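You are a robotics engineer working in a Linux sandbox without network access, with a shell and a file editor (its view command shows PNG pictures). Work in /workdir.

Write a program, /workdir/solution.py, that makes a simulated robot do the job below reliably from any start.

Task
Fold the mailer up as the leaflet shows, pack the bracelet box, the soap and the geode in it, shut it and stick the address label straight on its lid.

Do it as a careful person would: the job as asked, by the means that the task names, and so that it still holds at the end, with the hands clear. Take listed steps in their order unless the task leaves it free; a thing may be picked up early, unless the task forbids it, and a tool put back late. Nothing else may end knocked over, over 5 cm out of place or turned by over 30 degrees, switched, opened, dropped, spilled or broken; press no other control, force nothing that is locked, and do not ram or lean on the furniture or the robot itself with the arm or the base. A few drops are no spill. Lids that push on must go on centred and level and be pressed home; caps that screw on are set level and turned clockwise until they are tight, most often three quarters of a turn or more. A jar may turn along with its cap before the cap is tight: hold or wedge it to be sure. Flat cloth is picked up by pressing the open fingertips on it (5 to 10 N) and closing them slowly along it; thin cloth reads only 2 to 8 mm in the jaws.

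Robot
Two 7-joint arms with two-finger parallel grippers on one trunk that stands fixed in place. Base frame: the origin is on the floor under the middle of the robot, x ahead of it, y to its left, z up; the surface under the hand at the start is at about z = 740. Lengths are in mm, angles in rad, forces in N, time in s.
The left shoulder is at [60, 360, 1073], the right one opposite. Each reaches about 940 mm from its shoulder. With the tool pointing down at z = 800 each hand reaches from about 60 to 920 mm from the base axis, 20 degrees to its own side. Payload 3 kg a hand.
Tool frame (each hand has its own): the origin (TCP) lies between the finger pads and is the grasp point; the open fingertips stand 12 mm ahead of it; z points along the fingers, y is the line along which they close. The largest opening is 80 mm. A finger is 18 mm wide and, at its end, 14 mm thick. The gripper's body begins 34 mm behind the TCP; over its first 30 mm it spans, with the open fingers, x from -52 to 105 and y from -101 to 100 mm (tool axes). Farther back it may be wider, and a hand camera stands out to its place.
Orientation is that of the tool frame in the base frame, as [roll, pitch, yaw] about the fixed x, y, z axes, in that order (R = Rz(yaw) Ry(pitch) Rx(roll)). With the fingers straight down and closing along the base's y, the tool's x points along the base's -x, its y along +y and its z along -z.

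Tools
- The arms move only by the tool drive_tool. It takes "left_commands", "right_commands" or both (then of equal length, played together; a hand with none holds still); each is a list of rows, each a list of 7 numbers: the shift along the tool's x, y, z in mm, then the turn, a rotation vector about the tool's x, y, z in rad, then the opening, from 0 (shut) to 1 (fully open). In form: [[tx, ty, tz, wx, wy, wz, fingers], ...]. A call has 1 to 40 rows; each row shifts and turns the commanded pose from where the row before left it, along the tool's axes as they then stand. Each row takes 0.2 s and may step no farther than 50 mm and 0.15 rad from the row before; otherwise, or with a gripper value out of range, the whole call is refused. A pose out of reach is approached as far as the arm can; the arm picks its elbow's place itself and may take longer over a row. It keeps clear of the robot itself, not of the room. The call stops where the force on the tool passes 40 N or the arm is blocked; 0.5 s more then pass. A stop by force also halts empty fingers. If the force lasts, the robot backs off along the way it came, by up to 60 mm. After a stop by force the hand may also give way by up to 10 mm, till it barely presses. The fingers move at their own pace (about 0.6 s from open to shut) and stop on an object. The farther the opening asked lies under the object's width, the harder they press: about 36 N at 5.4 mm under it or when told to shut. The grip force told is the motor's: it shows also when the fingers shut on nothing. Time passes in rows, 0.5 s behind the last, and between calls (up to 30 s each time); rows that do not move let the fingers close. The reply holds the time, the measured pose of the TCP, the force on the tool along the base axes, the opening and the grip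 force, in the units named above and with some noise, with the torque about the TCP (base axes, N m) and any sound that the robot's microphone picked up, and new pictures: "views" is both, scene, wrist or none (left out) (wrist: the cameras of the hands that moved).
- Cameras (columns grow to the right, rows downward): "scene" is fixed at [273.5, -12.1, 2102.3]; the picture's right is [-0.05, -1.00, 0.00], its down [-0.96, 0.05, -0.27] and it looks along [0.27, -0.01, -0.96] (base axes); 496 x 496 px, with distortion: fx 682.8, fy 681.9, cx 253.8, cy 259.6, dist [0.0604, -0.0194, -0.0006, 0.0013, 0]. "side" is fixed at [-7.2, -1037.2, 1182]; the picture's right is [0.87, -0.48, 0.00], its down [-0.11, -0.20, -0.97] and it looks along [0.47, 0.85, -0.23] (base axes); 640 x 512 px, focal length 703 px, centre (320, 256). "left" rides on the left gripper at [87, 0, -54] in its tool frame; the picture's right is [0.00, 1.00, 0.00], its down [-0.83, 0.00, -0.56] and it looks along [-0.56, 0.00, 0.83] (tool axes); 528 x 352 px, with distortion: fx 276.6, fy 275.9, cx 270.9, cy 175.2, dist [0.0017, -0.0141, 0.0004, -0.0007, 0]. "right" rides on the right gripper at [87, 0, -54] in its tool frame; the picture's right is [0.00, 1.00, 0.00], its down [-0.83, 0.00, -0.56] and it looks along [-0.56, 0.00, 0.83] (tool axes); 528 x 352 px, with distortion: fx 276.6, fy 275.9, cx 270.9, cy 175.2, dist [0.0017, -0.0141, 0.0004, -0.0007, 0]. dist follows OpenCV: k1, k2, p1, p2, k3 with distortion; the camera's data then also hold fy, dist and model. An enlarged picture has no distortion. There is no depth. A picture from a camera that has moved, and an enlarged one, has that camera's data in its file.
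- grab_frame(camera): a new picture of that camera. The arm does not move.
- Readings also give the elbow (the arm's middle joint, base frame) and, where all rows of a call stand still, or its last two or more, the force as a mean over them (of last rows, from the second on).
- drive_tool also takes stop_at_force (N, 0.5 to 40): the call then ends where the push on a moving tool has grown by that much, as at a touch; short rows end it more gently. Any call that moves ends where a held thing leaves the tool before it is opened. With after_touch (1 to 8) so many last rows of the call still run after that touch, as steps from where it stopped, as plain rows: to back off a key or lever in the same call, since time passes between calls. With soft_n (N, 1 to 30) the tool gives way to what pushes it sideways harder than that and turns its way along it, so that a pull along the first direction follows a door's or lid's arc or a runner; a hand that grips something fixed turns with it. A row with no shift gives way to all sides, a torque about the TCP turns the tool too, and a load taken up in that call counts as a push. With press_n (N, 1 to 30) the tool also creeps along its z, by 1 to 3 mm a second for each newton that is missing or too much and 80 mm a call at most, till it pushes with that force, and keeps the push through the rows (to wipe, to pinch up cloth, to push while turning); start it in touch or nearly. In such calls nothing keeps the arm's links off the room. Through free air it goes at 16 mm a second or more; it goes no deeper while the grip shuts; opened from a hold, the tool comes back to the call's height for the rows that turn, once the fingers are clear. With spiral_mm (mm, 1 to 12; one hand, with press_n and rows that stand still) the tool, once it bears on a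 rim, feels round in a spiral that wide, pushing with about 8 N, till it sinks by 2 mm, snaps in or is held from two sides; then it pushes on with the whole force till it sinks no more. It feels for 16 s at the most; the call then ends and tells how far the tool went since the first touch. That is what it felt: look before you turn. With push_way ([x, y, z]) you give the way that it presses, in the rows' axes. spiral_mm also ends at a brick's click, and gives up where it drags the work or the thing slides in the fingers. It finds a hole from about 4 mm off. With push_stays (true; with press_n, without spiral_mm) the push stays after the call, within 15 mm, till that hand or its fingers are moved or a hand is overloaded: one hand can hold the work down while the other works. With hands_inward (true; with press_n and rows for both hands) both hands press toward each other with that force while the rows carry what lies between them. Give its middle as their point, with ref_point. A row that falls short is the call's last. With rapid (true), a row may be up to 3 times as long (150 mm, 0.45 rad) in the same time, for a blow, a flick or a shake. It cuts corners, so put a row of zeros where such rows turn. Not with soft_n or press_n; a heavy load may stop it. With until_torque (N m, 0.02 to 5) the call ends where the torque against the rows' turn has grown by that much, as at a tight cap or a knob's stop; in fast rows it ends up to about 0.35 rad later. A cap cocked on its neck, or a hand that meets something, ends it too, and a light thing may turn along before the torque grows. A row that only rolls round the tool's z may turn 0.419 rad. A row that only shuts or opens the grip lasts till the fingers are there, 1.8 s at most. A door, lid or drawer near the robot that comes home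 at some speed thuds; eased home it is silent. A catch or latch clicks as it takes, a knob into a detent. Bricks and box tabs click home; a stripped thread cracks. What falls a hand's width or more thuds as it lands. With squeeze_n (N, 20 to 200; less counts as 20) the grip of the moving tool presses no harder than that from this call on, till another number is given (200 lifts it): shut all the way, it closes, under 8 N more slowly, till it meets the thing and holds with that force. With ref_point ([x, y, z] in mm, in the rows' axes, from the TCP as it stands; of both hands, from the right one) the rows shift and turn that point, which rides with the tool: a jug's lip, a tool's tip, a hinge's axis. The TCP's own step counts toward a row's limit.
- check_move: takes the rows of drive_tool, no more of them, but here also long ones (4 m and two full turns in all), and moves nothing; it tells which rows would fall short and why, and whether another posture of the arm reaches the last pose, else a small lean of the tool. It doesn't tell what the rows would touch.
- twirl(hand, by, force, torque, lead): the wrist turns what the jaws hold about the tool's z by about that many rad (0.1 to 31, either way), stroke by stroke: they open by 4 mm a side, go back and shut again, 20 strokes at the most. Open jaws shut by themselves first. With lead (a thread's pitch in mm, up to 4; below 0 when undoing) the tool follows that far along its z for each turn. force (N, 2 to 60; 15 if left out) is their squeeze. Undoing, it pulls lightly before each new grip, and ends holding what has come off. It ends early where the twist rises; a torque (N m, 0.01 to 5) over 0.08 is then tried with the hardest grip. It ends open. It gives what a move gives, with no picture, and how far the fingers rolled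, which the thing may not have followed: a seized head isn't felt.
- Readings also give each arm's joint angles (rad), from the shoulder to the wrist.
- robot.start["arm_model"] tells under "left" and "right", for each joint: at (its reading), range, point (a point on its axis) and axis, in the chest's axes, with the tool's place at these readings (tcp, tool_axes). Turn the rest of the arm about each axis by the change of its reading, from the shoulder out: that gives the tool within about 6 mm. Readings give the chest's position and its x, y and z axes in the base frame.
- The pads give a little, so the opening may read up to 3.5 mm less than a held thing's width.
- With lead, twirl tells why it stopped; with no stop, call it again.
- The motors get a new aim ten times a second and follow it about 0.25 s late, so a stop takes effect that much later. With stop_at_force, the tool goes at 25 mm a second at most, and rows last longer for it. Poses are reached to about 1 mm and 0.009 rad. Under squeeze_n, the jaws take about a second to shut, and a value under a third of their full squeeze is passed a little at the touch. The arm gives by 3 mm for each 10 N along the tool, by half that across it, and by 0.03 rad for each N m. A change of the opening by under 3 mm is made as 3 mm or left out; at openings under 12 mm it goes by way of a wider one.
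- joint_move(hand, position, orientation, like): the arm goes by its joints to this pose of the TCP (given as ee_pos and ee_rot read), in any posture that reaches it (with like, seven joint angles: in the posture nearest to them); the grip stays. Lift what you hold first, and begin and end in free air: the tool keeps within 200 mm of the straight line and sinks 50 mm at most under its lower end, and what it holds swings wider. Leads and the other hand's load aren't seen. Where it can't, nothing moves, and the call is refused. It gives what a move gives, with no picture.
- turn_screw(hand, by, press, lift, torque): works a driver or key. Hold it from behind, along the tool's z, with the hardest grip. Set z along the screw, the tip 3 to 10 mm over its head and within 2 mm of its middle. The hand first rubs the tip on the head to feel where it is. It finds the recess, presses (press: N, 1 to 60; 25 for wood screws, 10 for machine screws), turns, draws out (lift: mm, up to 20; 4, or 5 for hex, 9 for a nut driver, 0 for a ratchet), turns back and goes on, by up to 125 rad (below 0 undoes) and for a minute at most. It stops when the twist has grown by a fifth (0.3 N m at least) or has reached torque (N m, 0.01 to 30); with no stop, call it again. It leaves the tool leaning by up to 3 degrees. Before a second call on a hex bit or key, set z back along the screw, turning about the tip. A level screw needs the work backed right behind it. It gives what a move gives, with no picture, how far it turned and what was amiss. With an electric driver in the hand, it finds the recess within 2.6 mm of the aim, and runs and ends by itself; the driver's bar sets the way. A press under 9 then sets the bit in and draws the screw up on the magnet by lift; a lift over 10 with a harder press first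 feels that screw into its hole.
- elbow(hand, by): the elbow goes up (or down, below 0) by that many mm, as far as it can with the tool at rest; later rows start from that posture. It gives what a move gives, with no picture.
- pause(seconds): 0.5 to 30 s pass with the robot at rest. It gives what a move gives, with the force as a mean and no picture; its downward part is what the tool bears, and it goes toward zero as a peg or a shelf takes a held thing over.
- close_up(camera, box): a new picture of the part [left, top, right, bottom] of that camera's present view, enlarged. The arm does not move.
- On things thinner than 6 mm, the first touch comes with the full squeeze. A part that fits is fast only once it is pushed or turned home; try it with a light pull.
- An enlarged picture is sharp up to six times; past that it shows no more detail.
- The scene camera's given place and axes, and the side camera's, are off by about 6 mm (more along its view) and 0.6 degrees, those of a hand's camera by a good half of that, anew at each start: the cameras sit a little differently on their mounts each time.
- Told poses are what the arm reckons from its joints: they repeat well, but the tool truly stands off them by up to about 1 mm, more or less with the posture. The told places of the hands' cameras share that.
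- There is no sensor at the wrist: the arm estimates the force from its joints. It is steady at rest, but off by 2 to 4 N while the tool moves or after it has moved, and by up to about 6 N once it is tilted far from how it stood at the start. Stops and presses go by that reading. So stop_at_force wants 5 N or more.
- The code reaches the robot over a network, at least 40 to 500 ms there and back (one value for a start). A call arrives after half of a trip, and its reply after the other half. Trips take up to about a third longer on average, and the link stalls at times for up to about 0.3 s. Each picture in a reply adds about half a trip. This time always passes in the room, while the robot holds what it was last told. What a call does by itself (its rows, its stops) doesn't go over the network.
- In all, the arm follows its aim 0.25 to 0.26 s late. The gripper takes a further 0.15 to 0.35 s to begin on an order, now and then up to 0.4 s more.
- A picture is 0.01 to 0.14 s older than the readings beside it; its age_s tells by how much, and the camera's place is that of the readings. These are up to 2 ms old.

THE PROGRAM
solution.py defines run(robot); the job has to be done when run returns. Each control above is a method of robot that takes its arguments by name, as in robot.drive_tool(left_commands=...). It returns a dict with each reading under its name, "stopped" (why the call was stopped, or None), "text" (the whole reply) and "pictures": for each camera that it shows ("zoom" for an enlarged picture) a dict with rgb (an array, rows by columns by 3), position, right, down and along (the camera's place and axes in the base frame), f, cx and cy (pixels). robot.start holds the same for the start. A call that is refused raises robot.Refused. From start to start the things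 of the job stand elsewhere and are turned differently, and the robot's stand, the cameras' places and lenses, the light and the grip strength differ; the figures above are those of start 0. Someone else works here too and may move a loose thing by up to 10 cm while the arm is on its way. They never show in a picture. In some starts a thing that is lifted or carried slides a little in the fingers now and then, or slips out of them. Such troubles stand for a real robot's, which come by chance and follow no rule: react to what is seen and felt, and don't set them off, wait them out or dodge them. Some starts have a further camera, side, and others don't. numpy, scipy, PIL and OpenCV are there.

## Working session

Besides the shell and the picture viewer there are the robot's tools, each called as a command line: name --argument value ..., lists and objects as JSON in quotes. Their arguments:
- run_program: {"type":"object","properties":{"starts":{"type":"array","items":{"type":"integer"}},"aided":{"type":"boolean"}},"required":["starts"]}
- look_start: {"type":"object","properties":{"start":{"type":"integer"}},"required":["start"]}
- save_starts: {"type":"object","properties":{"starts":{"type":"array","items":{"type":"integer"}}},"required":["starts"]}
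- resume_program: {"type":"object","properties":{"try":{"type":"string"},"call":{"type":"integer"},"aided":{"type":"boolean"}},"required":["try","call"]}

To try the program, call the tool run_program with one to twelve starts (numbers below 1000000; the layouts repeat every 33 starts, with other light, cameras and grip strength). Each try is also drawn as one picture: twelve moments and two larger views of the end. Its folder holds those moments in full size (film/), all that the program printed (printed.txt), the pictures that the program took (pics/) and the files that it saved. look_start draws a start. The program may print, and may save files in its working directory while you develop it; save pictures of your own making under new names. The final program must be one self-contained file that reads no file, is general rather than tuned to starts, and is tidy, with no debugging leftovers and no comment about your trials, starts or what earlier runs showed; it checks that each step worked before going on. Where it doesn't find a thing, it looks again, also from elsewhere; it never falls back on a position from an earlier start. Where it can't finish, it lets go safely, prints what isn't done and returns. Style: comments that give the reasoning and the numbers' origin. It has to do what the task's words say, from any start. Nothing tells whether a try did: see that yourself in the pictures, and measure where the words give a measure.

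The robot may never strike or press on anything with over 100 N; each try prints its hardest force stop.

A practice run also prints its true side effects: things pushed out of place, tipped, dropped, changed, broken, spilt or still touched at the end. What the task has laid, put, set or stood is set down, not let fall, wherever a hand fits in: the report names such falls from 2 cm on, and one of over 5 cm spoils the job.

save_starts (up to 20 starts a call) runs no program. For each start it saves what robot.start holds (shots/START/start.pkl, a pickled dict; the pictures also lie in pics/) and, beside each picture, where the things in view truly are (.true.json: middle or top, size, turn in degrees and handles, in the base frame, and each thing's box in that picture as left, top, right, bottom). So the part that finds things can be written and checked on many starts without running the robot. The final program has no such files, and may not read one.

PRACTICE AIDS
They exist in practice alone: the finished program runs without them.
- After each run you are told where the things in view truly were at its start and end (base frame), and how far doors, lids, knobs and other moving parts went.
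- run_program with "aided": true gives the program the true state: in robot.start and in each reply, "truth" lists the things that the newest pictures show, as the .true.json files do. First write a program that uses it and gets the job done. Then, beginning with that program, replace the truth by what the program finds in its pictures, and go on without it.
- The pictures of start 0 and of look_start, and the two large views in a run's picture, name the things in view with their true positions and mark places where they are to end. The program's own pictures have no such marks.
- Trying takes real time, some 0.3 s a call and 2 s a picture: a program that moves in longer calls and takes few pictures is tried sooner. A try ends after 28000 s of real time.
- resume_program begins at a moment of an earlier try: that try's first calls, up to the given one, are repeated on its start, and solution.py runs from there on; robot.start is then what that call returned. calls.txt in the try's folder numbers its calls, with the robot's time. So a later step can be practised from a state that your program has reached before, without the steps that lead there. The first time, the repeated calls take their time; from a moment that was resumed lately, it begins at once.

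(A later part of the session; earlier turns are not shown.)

```bash
cd /workdir && ls runs/114_start70 runs/114_start112 && cat runs/114_start70/printed.txt && cat runs/114_start112/printed.txt && wc -l src/*.py
```

```text
runs/114_start112:
calls.txt
film
film.png
pics
printed.txt
solution.py

runs/114_start70:
calls.txt
film
film.png
pics
printed.txt
solution.py
clear the ground: no clear way for the left hand
clear the ground: no clear way for the left hand
clear the ground: no clear way for the left hand
clear the ground: no clear way for the left hand
clear the ground: no clear way for the left hand
clear the ground: no clear way for the left hand
clear the ground: no clear way for the left hand
clear the ground: no clear way for the left hand
clear the ground: no clear way for the left hand
clear the ground: no clear way for the left hand
clear the ground: no clear way for the left hand
clear the ground: no clear way for the left hand
Not done: clear the ground, slide the blank into place, fold the front wall, raise the end of the lid, fold the back wall, turn the box, fold the right ears, fold the left ears, raise the side flaps, roll the right wall, roll the left wall, press the side walls home, draw the box to the middle, pack the bracelet box, pack the soap, pack the geode, fold the tuck flap, fold the left wing, fold the right wing, lower the lid, shut the lid, peel the label off, lay the label on the lid, smooth the label down
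pack the geode: the thing slipped out of the fingers
pack the geode: the geode is not found
pack the geode: the geode is not found
pack the geode: the geode is not found
pack the geode: the geode is not found
Not done: pack the geode, fold the tuck flap, fold the left wing, fold the right wing, lower the lid, shut the lid, peel the label off, lay the label on the lid, smooth the label down
   203 src/a_geometry.py
   361 src/b_vision.py
   452 src/c_motion.py
   280 src/d_plan.py
   894 src/e_steps.py
    10 src/f_run.py
  2200 total
```

View /workdir/runs/114_start70/film.png

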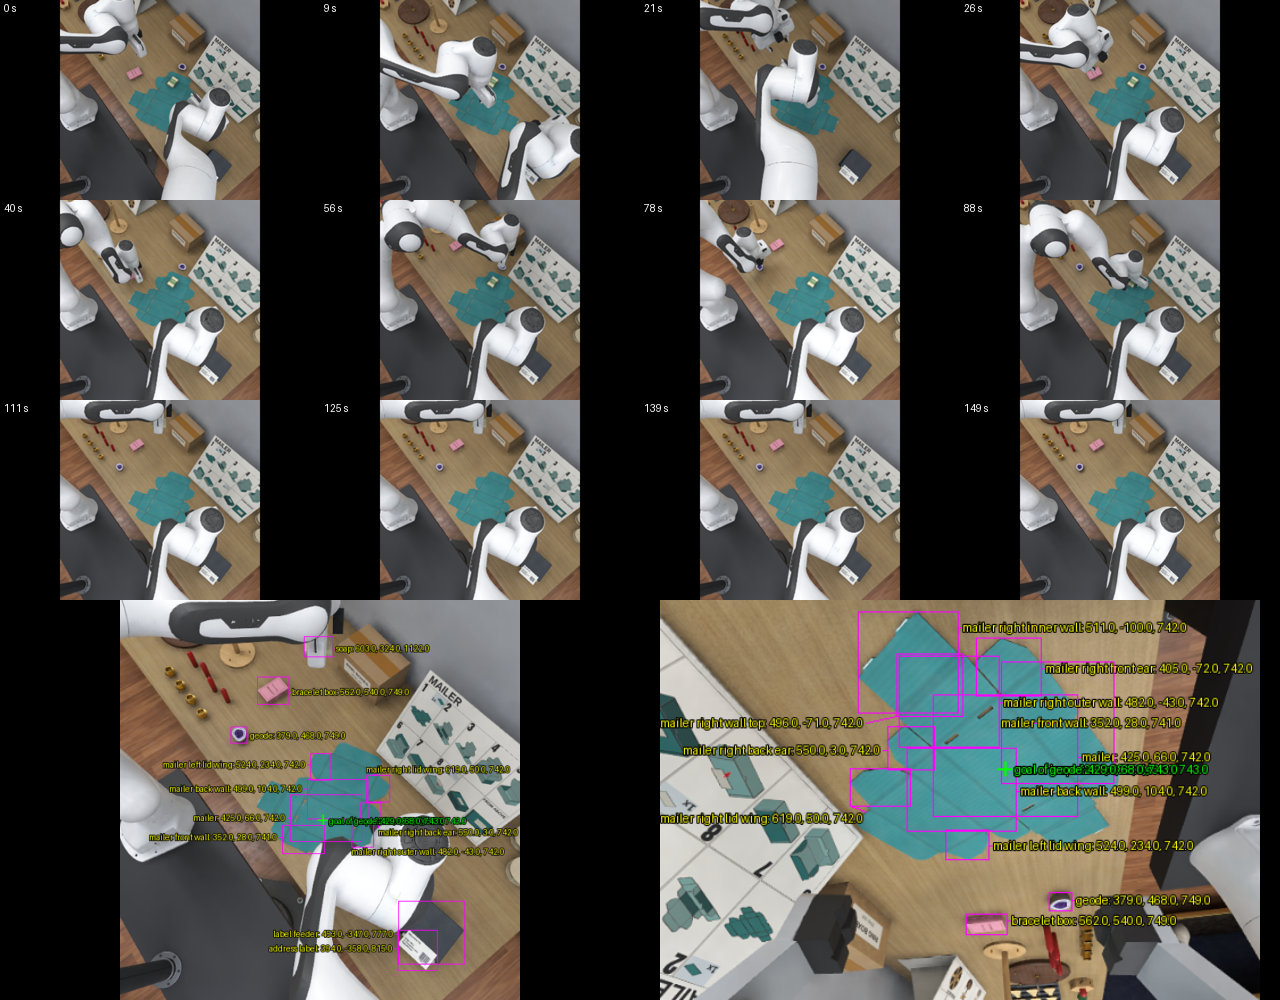

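View /workdir/runs/114_start112/film.png

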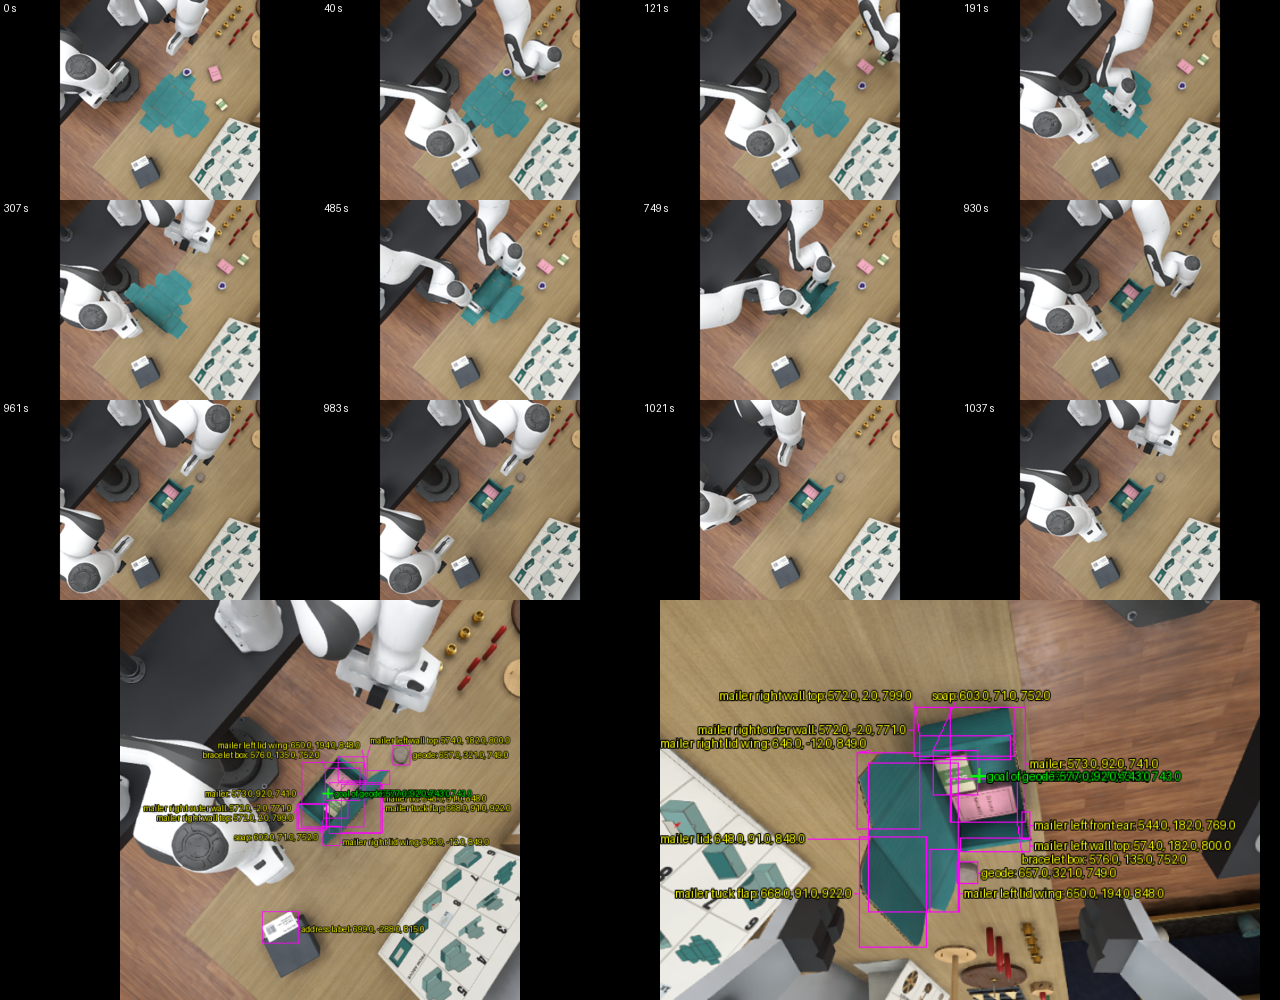

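```bash
cd /workdir && cat src/a_geometry.py src/b_vision.py
```

```text
"""Folds a flat mailer, packs three goods in it, shuts it and sticks the address label on.

Lengths are in mm and angles in degrees. The mailer's frame has its origin on the table under
the middle of the base, u toward the right wall, v toward the lid and z up.

The mailer is followed by fitting a hinged model of it to its outline in the pictures. Each step
looks, acts, looks again and is repeated if the model does not show what the step was for.
"""
import re
from contextlib import suppress
from itertools import islice

import cv2
import numpy as np
from scipy import ndimage
from scipy.spatial.transform import Rotation

HANDS = ('left', 'right')
HAND_ON = {-1: 'left', 1: 'right'}      # the hand on the -u and the +u side, lid away from the robot
OUTWARD = {'left': 1, 'right': -1}      # each hand's own side along the robot's y
SHOULDER = {'left': np.array([60., 360.]), 'right': np.array([60., -360.])}
TABLE = 740.                            # as told; the hands feel for it where a millimetre matters


class Trouble(Exception):
    """A step did not go as it should."""


class Knock(Trouble):
    """The robot stopped a move because a hand met something."""


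class Jolt(Knock):
    """The hand that stood still was stopped: card that jerks under a pressing fingertip passes for a blow."""

    def __init__(self, row):
        super().__init__('the holding hand was jolted')
        self.row = row


# ---------------------------------------------------------------- poses

def sin(a):
    return np.sin(np.radians(a))


def cos(a):
    return np.cos(np.radians(a))


def unit(a):
    return np.array([cos(a), sin(a)])


def bearing(d):
    return np.degrees(np.arctan2(d[1], d[0]))


def wrap(a, low=-180., span=360.):
    return (a - low) % span + low


def ramp(a, *knots):
    """Piecewise linear function of a through the points x0, y0, x1, y1, ..."""
    return float(np.interp(a, knots[0::2], knots[1::2]))


def rotation(vector):
    return cv2.Rodrigues(np.radians(np.asarray(vector, float)))[0]


def pose(p, R=np.eye(3)):
    M = np.eye(4)
    M[:3, :3], M[:3, 3] = R, p
    return M


def flat(x, y, yaw, z=TABLE):
    return pose([x, y, z], rotation([0, 0, yaw]))


def apply(M, points):
    return np.asarray(points, float) @ M[:3, :3].T + M[:3, 3]


def moved(M, shift):
    return pose(M[:3, 3] + shift, M[:3, :3])


def raised(M, dz):
    return moved(M, [0, 0, dz])


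def down(camera, lean_to=0., lean=0.):
    """A hand that points down, its camera toward the bearing `camera`, its top leant toward `lean_to`."""
    return rotation(lean * np.array([-sin(lean_to), cos(lean_to), 0])) @ rotation([0, 0, camera]) @ np.diag([1., -1, -1])


def tip(p, R, x=0., y=0.):
    """The tool pose that puts the point (x, y) of the fingertips' end plane at p."""
    return pose(np.asarray(p, float) - R @ [x, y, 12], R)


def finger_edge(p, R, toward, opening):
    """The tool pose that puts the outer bottom edge of the finger facing `toward` at p."""
    return tip(p, R, y=np.sign(R[:2, 1] @ toward) * (opening / 2 + 14))


def hand_balls(opening):
    """The hand as balls (x, y, z, radius) in the tool frame, sized from pictures of it."""
    balls = [(0, s * (opening / 2 + y), z, r) for s in (1, -1) for y, z, r in ((7, 3, 9), (10, -10, 9), (16, -25, 11))]
    balls += [(0, y, -54, 21) for y in np.linspace(-80, 80, 9)] + [(0, y, -82, 27) for y in np.linspace(-75, 75, 7)]
    balls += [(92, 0, -67, 19), (70, 0, -82, 9), (50, 0, -95, 9), (-40, 0, -65, 17), (-40, 0, -82, 17)]
    balls += [(3, -55, -135, 30), (0, 0, -135, 46), (0, 0, -170, 46), (0, 0, -205, 54), (0, 0, -245, 54)]
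    return np.array(balls, float)


def box_distance(frame, half, points):
    q = np.abs((points - frame[:3, 3]) @ frame[:3, :3]) - half
    return np.linalg.norm(np.maximum(q, 0), axis=-1) + np.minimum(q.max(-1), 0)


# ---------------------------------------------------------------- the mailer's model

CARD = 3.
SIDE = {-1: 'left ', 1: 'right '}


def cut_blank():
    """name: (parent, point on the crease, way out from the crease, outline), measured on the flat blank."""
    def both(half):
        return half + [(-u, v) for u, v in half[::-1]]
    panels = {
        'base': (None, None, None, both([(93, -54), (93, 54)])),
        'front': ('base', (0, -54), (0, -1), both([(90.5, -111.5), (90.5, -54)])),
        'back': ('base', (0, 54), (0, 1), both([(90.5, 54), (90.5, 111.5)])),
        'lid': ('back', (0, 111.5), (0, 1), both([(82.5, 111.5), (82.5, 215.5)])),
        'tuck': ('lid', (0, 215.5), (0, 1), both([(77, 215.5), (77, 245), (75.5, 253), (71, 260), (63, 265.2), (53, 266.8)]))}
    ear = [(90, 56.8), (135.2, 56.8), (139.2, 61), (139.2, 93.5), (114.3, 107.7), (90, 109.3)]
    wing = [(81.3, 114), (89.7, 115.2), (97.7, 118.8), (105.4, 124.5), (114.5, 134), (123.5, 146.5), (130.4, 158.5),
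            (130.4, 191.5), (81.3, 209.2)]
    for s, side in SIDE.items():
        for name, parent, outline in (
                ('back ear', 'back', ear), ('front ear', 'front', [(u, -v) for u, v in ear]), ('wing', 'lid', wing),
                ('outer', 'base', [(93, -55.3), (151, -55.3), (151, 55.3), (93, 55.3)]),
                ('top', side + 'outer', [(151, -51.2), (158, -51), (158, 51), (151, 51.2)]),
                ('inner', side + 'top', [(158, -51), (213.2, -47.9), (213.2, 47.9), (158, 51)])):
            panels[side + name] = (parent, (s * outline[0][0], 0), (s, 0), [(s * u, v) for u, v in outline])
    return panels


PANELS = cut_blank()
OUTLINE = {name: np.c_[panel[3], np.full(len(panel[3]), CARD / 2)] for name, panel in PANELS.items()}


def rim_samples(name):
    """Points along a panel's rim, with the rim's outward normal and whether the rim is a crease there."""
    corners = OUTLINE[name]
    creases = [(point, way) for other, (parent, point, way, _) in PANELS.items() if parent and name in (other, parent)]
    rows = []
    for a, b in zip(corners, np.roll(corners, -1, 0)):
        length = np.linalg.norm(b - a)
        normal = np.cross(b - a, [0, 0, 1]) / length
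        normal *= np.sign(normal @ (a - corners.mean(0)))
        crease = any(abs(normal[:2] @ way) > .99 and abs((a[:2] - point) @ way) < 1.5 for point, way in creases)
        count = int(length // 6)
        rows += [[*(a + (b - a) * (i + .5) / count), *normal, crease] for i in range(count)]
    return np.array(rows)


RIM = {name: rim_samples(name) for name in PANELS}
BLANK_POINTS = np.vstack([rim[::3, :3] for rim in RIM.values()])


def frame_of(state):
    """A mailer's state is a dict of x, y, yaw and the fold angle of each panel that is not flat."""
    return flat(state['x'], state['y'], state['yaw'])


def panel_frames(state):
    frames = {'base': frame_of(state)}
    for name, (parent, point, way, _) in PANELS.items():
        if parent:
            frames[name] = frames[parent]
            if state.get(name):
                R = rotation(np.array([way[1], -way[0], 0]) * state[name])
                hinge = np.array([*point, CARD / 2])
                frames[name] = frames[parent] @ pose(hinge - R @ hinge, R)
    return frames


def mailer_gaps(state, points):
    """Distances from the nearest panel, each taken as the box round its outline."""
    return np.minimum.reduce([
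        box_distance(frame @ pose((OUTLINE[name].max(0) + OUTLINE[name].min(0)) / 2), np.ptp(OUTLINE[name], axis=0) / 2 + [0, 0, CARD / 2], points)
        for name, frame in panel_frames(state).items()])


def middle_of(state):
    points = np.vstack([apply(frame, OUTLINE[name]) for name, frame in panel_frames(state).items()])
    return (points.max(0) + points.min(0)) / 2


# ---------------------------------------------------------------- pictures

WOOD = np.array([150., 127., 92.])      # each picture is scaled so that the table has this colour
GOODS = {'bracelet box': (56., 88., 19.), 'soap': (44., 64., 18.), 'geode': (48., 56., 19.)}
LABEL = (88., 46.)
FEEDER = (118., 120., 75.)              # the label lies on its top, with its middle over the front face


def chroma(rgb):
    """Log ratios red/green and blue/green: they tell colours apart whatever the shade."""
    logs = np.log(np.asarray(rgb, np.float32) + 6)
    return logs[..., 0] - logs[..., 1], logs[..., 2] - logs[..., 1]


class Camera:
    """What is learnt about a camera: how far it sits off its told place and axes, and its colour cast."""

    def __init__(self, name):
        self.name = name
        self.spread = np.array([6, 6, 10, .6, .6, .6] if name == 'scene' else [3.5, 3.5, 6, .35, .35, .35])    # as told
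        self.error = np.zeros(6)
        self.gain = 1.


class View:
    """A picture, its camera and what its colours say. `balls` cover the hands, which hide what is behind them."""

    def __init__(self, picture, camera, balls):
        self.camera = camera
        axes = np.array([picture['right'], picture['down'], picture['along']], float).T
        self.told = pose(picture['position'], Rotation.from_matrix(axes).as_matrix())
        self.focal = np.array([picture['f'], picture.get('fy', picture['f'])], float)
        self.centre = np.array([picture['cx'], picture['cy']], float) - .5
        self.dist = picture.get('dist')
        rgb = cv2.GaussianBlur(np.asarray(picture['rgb'], np.float32), (0, 0), .6)
        self.shape = rgb.shape[:2]
        self.clear = np.ones(self.shape, np.uint8)
        pixels, depths = self.project(balls[:, :3])
        for pixel, depth, radius in zip(pixels, depths, balls[:, 3]):
            if depth > 2.5 * radius + 30 and np.abs(pixel).max() < 2000:
                cv2.circle(self.clear, tuple(int(c) for c in pixel), int(1.25 * radius * self.focal[0] / depth), 0, -1)
        self.clear = self.clear > 0
        self.red_clips = ndimage.maximum_filter(rgb[..., 0], 5) > 245       # in a bright picture, light things lose their tint
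        self.green_clips = rgb[..., 1] > 245
        self.balance(rgb)
        rgb *= camera.gain
        self.red, self.blue = chroma(rgb)
        self.light = rgb.mean(-1) / WOOD.mean()
        self.tealness = (rgb[..., 1] + rgb[..., 2]) / 2 - rgb[..., 0]
        self.teal = (self.red < -.33) & (np.abs(self.blue) < .25) & self.clear
        self.warm = (self.red - self.blue > .22) & (self.red > -.02) & (self.blue < -.06) & self.clear

    def balance(self, rgb):
        """Sets the camera's gains so that the wood in the middle of the table has its usual colour."""
        x, y = np.meshgrid(np.arange(540, 720, 6.), np.arange(-450, 520, 6.))
        colours = self.sample(rgb, np.stack([x, y, np.full_like(x, TABLE)], -1)).reshape(-1, 3)
        red, blue = chroma(colours)
        colours = colours[(red > 0) & (red < .36) & (blue < -.13) & (blue > -.55)]
        if len(colours) > 500:
            self.camera.gain = WOOD / np.median(colours, 0)

    def frame(self):
        return self.told @ pose(self.camera.error[:3], rotation(self.camera.error[3:]))

    def project(self, points):
        frame = self.frame()
        q = (points - frame[:3, 3]) @ frame[:3, :3]
        xy = q[..., :2] / np.maximum(q[..., 2:], 10)
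        if self.dist is not None:
            k1, k2, p1, p2, k3 = self.dist
            x, y = np.clip(xy[..., 0], -1.3, 1.3), np.clip(xy[..., 1], -1.3, 1.3)
            r = x * x + y * y
            xy = xy * (1 + r * (k1 + r * (k2 + r * k3)))[..., None] + np.stack(
                [2 * p1 * x * y + p2 * (r + 2 * x * x), 2 * p2 * x * y + p1 * (r + 2 * y * y)], -1)
        return xy * self.focal + self.centre, q[..., 2]

    def sample(self, image, points):
        """The image's values at a two-dimensional array of points in the room; zero outside the picture."""
        return lookup(image, self.project(points)[0])

    def silhouette(self, frames, shrink=1):
        mask = np.zeros((self.shape[0] // shrink, self.shape[1] // shrink), np.uint8)
        corners = self.project(np.vstack([apply(frame, OUTLINE[name]) for name, frame in frames.items()]))[0]
        corners = np.clip(((corners + .5) / shrink - .5) * 8, -3e4, 3e4).astype(np.int32)
        for polygon in np.split(corners, np.cumsum([len(OUTLINE[name]) for name in frames])[:-1]):
            cv2.fillConvexPoly(mask, polygon, 1, shift=3)
        return mask


def lookup(image, pixels):
    pixels = pixels.astype(np.float32)
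    return cv2.remap(np.asarray(image, np.float32), pixels[..., 0], pixels[..., 1], cv2.INTER_LINEAR)


def plane(centre, reach, cell, z):
    """A square of points at height z: rows run along x, columns along y."""
    steps = np.arange(-reach, reach + cell / 2, cell)
    x, y = np.meshgrid(centre[0] + steps, centre[1] + steps, indexing='ij')
    return np.stack([x, y, np.full_like(x, z)], -1)


def largest_patch(mask):
    labels, count = ndimage.label(mask)
    if not count:
        return mask
    return labels == 1 + np.argmax(np.bincount(labels.ravel())[1:])


# ---------------------------------------------------------------- finding the mailer

def overlap_score(views, around):
    """A function that tells how much teal, less how much table, a state's silhouette covers (mm^2 per view)."""
    gains = []
    for view in views:
        gain = np.where(view.teal, 1, np.where(view.warm, -1, -.15 * view.clear)).astype(np.float32)
        gain = cv2.resize(gain, (view.shape[1] // 2, view.shape[0] // 2), interpolation=cv2.INTER_AREA)
        gains.append(gain * (2 * view.project(around)[1] / view.focal[0]) ** 2 / len(views))

    def score(state):
        frames = panel_frames(state)
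        return sum(float(gain[view.silhouette(frames, 2) > 0].sum()) for view, gain in zip(views, gains))
    return score


def climb(score, guess, spread):
    """Pattern search over the entries named in `spread`, held weakly to the guess."""
    ways = [{name: 1} for name in spread]
    ways += [{PANELS[name][0]: 1, name: -1} for name in spread if name in PANELS and PANELS[name][0] in spread]

    def value(state):
        return score(state) - 15 * sum(((state[name] - guess[name]) / spread[name]) ** 2 for name in spread)
    guess = {**dict.fromkeys(spread, 0.), **guess}
    best, most = guess, value(guess)
    for share in (1, .5, .25, .12):
        for _ in range(6):
            before = most
            for way in ways:
                step = share * min(spread[name] for name in way)
                for sign in (1, -1):
                    state = {**best, **{name: best[name] + sign * step * k for name, k in way.items()}}
                    worth = value(state)
                    if worth > most:
                        best, most = state, worth
                        break
            if most == before:
                break
    return best, most


def match_edges(view, state, reach):
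    """Pairs points of the model's outline with the nearest step from teal to table across it."""
    frames = panel_frames(state)
    covered = view.silhouette(frames)
    eye = view.frame()[:3, 3]
    rows = []
    for index, (name, frame) in enumerate(frames.items()):
        sight = eye - apply(frame, OUTLINE[name].mean(0))
        facing = sight @ frame[:3, 2] / np.linalg.norm(sight)
        if abs(facing) < .15:
            continue
        local, outward, crease = RIM[name][:, :3].copy(), RIM[name][:, 3:6], RIM[name][:, 6]
        local[:, 2] += np.sign(facing) * CARD / 2 * (1 - crease)       # cut edges are brown: only the face is teal
        pixels, depth = view.project(apply(frame, local))
        along = view.project(apply(frame, local + np.cross(outward, [0, 0, 1])))[0] - pixels
        normal = along[:, ::-1] * [1, -1] / (np.linalg.norm(along, axis=1, keepdims=True) + 1e-9)
        normal *= np.sign(((view.project(apply(frame, local + outward))[0] - pixels) * normal).sum(1, keepdims=True))
        bulge = crease * CARD / 2 * view.focal[0] / np.maximum(depth, 10)
        rows.append(np.c_[np.full(len(local), index), local, normal, pixels + normal * bulge[:, None], bulge][depth > 60])
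    rows = np.vstack(rows)
    rows = rows[lookup(covered, (rows[:, 6:8] + 3 * rows[:, 4:6])[None])[0] < .1]
    offsets = np.arange(-reach - 3, reach + 3.1, .5)
    pixels = rows[:, None, 6:8] + offsets[:, None] * rows[:, None, 4:6]
    tealness, teal, warm = (lookup(image, pixels) for image in (view.tealness, view.teal, view.warm))
    fall = (tealness[:, 4:-8] - tealness[:, 8:-4])
    valid = (teal[:, 1:-11] > .5) & (warm[:, 11:-1] > .5)
    best = np.argmax(valid * fall / (1 + (offsets[6:-6] / reach) ** 2), 1)
    each = np.arange(len(rows))
    near = np.clip(best[:, None] + np.arange(-3, 4), 0, fall.shape[1] - 1)
    weight = np.maximum(fall[each[:, None], near] - .5 * fall[each, best][:, None], 0) + 1e-9
    found = (weight * offsets[6:-6][near]).sum(1) / weight.sum(1)
    good = valid[each, best] & (fall[each, best] > 8)
    rows[:, 6:8] += rows[:, 4:6] * (found - rows[:, 8])[:, None]
    return rows[good]


def fit_edges(views, state, spread, cameras=()):
    """Refines the entries of the state named in `spread`, and the given cameras' errors, on the outline's edges.

    Returns the state and the share of the edge points that lie within a pixel and a half of the model."""
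    names = list(spread)
    prior = np.r_[[state.get(name, 0.) for name in names], np.zeros(6 * len(cameras))]
    sigma = np.concatenate([[spread[name] for name in names]] + [camera.spread for camera in cameras])
    x = np.concatenate([prior[:len(names)]] + [camera.error for camera in cameras])

    def unpack(x):
        for camera, error in zip(cameras, x[len(names):].reshape(-1, 6)):
            camera.error = error
        return {**state, **dict(zip(names, x))}

    def misses(x):
        frames = np.array(list(panel_frames(unpack(x)).values()))
        parts = []
        for view, rows in zip(views, matches):
            frame = frames[rows[:, 0].astype(int)]
            points = np.einsum('nij,nj->ni', frame[:, :3, :3], rows[:, 1:4]) + frame[:, :3, 3]
            parts.append(((view.project(points)[0] - rows[:, 6:8]) * rows[:, 4:6]).sum(1))
        return np.concatenate(parts)

    for reach in (12, 9, 6, 4, 3, 3):
        matches = [match_edges(view, unpack(x), reach) for view in views]
        miss = misses(x)
        if len(miss) < 20:
            return unpack(x), 0.
        slope = np.stack([misses(x + .01 * step) - miss for step in np.eye(len(x))], 1) / .01
        change = np.zeros(len(x))
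        for _ in range(5):
            weight = .3 / (1 + ((miss + slope @ change) / (reach / 4)) ** 2) ** 2
            change = np.linalg.solve(slope.T @ (weight[:, None] * slope) + np.diag(sigma ** -2.),
                                     -slope.T @ (weight * miss) - (x - prior) / sigma ** 2)
        x = x + change
    matches = [match_edges(view, unpack(x), 8) for view in views]
    return unpack(x), float(np.mean(np.abs(misses(x)) < 1.5))


def agreement(views, state):
    """How well the state's silhouette and the teal around it coincide (0 to 1), over all views."""
    frames = panel_frames(state)
    shared = either = 0
    for view in views:
        covered = view.silhouette(frames) > 0
        labels = ndimage.label(view.teal)[0]
        teal = np.isin(labels, np.unique(labels[covered & view.teal]))
        shared += (covered & teal).sum()
        either += (teal | covered & view.warm).sum()
    return shared / max(either, 1)


def follow(views, guesses, spread):
    """The mailer's state, searched near the guesses and, if it may have moved, around them. None if nothing fits."""
    score = overlap_score(views, middle_of(guesses[0]))
    for wide in (False, True):
        if wide and 'x' in spread:
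            steps = np.arange(-150, 151, 30)
            guesses = sorted(({**guess, 'x': guess['x'] + x, 'y': guess['y'] + y, 'yaw': guess['yaw'] + turn} for guess in guesses
                              for x in steps for y in steps for turn in range(-45, 46, 15)), key=score)[:-4:-1]
        scaled = {name: size * (2.5 if wide else 1) for name, size in spread.items()}
        states, scores = zip(*(climb(score, guess, scaled) for guess in guesses))
        # Card before card does not show in the outline, so the first guess wins unless another is clearly better
        # by the very folds in which the two differ.
        best = states[np.argmax(scores)]
        first = {**best, **{name: states[0][name] for name in spread if abs(states[0][name] - best[name]) > 2 * spread[name]}}
        first = max(first, states[0], key=score)
        state, share = fit_edges(views, best if score(best) > score(first) + 60 else first, spread)
        if share > .5 and agreement(views, state) > .92:
            return state
    return None


def find_blank(views):
    """Tries the flat blank at every place and turn on a map of the teal that the views show."""
    cell = 6.
    points = plane((600, 0), 540, cell, TABLE + CARD)
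    gain = sum(view.sample(view.teal * 1. - view.warm - .3 * (view.clear & ~view.teal & ~view.warm), points) for view in views)
    best = None
    for yaw in range(-180, 180, 3):
        stencil = np.zeros((101, 101), np.float32)
        for corners in OUTLINE.values():
            cv2.fillConvexPoly(stencil, np.int32((apply(flat(0, 0, yaw), corners)[:, 1::-1] / cell + 50) * 8), 1, shift=3)
        scores = cv2.filter2D(gain.astype(np.float32), -1, stencil, borderType=cv2.BORDER_CONSTANT) / stencil.sum()
        where = np.unravel_index(np.argmax(scores), scores.shape)
        if best is None or scores[where] > best[0]:
            best = scores[where], {'x': points[where][0], 'y': points[where][1], 'yaw': float(yaw)}
    return best[1] if best[0] > .4 else None


# ---------------------------------------------------------------- finding the other things

def mark_of(view, name):
    """The colour that only this good has: pink card, the soap's green band, purple crystals."""
    if name == 'bracelet box':
        return (view.red > .3 - .2 * view.red_clips) & (view.blue > -.08) & (view.blue < .45) & (view.light > .4) & view.clear
    if name == 'soap':
        return (view.red < -.07) & (view.blue < -.22) & (view.light > .4) & view.clear
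    return (view.blue > .55) & (view.red > .1) & view.clear


def top_of(view, name):
    """The colours of a good's top: its mark, with the cream soap or the geode's pale rim."""
    mask = mark_of(view, name)
    if name == 'bracelet box':
        mask = mask | view.red_clips & (view.blue > -.08)
    if name == 'soap':
        pale = (view.red < .11) & (view.light > 1.1) | (view.red < .08) & (view.blue > -.24) & (view.light > .7)      # in light or shade
        mask = mask | pale & (view.red > -.3) & (view.blue < -.07) | view.green_clips
    if name == 'geode':
        mask = mask | (view.blue > -.12) & (view.red > -.27) & (view.red < .22) & (view.light > .6) | (view.blue > .3)
    return mask & view.clear


def spot_good(views, name, floor=TABLE):
    """Where most of the views show a good's mark, or None."""
    points = plane((620, 150), 520, 4., floor + GOODS[name][2])
    marked = sum(ndimage.uniform_filter(view.sample(mark_of(view, name), points), 5) for view in views)
    bare = sum(ndimage.uniform_filter(view.sample(view.warm & ~top_of(view, name), points), 3) for view in views)
    score = ndimage.uniform_filter(marked - bare, 7 if name == 'bracelet box' else 2)
    return points[largest_patch(score > .7 * score.max())].mean(0)[:2] if score.max() > .45 else None


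def rectangle(points):
    """Middle, bearing of the short side, short and long side of the least rectangle around the points."""
    centre, (a, b), angle = cv2.minAreaRect(points[:, :2].astype(np.float32))
    return np.array(centre), wrap(angle + 90 * (a > b), -90, 180), min(a, b) + .5, max(a, b) + .5


def measure_good(view, name, near, floor=TABLE):
    """The pose of a good near a place: x runs along its short side. None if it is not seen whole."""
    short, long, height = GOODS[name]
    points = plane(near, 150, 1., floor + height)
    mark = largest_patch(ndimage.binary_opening(view.sample(mark_of(view, name), points) > .5, iterations=2))
    if mark.sum() < 120:
        return None
    top = view.sample(top_of(view, name), points) > .5
    top &= np.linalg.norm(points - points[mark].mean(0), axis=-1) < np.hypot(short, long) / 2 + 14
    top = ndimage.binary_fill_holes(ndimage.binary_closing(top, iterations=2))
    top = largest_patch(ndimage.binary_opening(top, iterations=4))
    if name != 'geode':
        # A box shows a side too. Its top is what stays of the patch when that is slid away by the side's width.
        shift = (points[mark].mean(0) - view.frame()[:3, 3]) * (height / (view.frame()[2, 3] - floor))
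        top &= ndimage.shift(top, shift[:2] * (1. if name == 'bracelet box' else .6), order=0)
    if top.sum() < .5 * short * long:
        return None
    centre, yaw, a, b = rectangle(points[top])
    if abs(a - short) > 9 or abs(b - long) > 10:
        return None
    if name == 'geode':
        # An uneven stone sits still in the jaws where it is narrowest.
        yaw = min(range(-90, 90, 2), key=lambda turn: np.ptp(points[top][:, :2] @ unit(turn)))
    return flat(*centre, yaw, floor)


def white_patches(view, frame, reach, least_light=1.):
    """Poses, in a frame's plane, of the patches of white that have about the label's size: x runs along the short side."""
    white = (np.abs(view.red) < .16) & (view.blue > -.17) & (view.blue < .17) & (view.light > least_light) & view.clear
    cell = 2. if reach > 150 else .5
    points = plane((0, 0), reach, cell, 0)
    mask = ndimage.binary_closing(view.sample(white, apply(frame, points)) > .5, iterations=int(3 / cell))     # over the print
    labels, count = ndimage.label(ndimage.binary_opening(ndimage.binary_fill_holes(mask), iterations=int(7 / cell)))
    patches = [rectangle(points[labels == 1 + k]) for k in range(count)]
    return [flat(*centre, yaw, 0) for centre, yaw, short, long in patches if abs(short - LABEL[1]) < 8 and abs(long - LABEL[0]) < 9]


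def find_label(view, near=(620, -280), reach=360):
    """The pose of the label on its feeder, x pointing into the feeder. None if it is not seen whole."""
    level = flat(*near, 0, TABLE + FEEDER[2])
    dark = (view.light < .95) & (view.blue > -.05) & (view.red < .08) & (view.red > -.3)
    for patch in white_patches(view, level, reach, 1.2):
        for frame in (level @ patch, level @ patch @ flat(0, 0, 180, 0)):
            if view.sample(dark, apply(frame, plane((68, 0), 36, 6., 0))).mean() > .75:
                return frame
    return None
```

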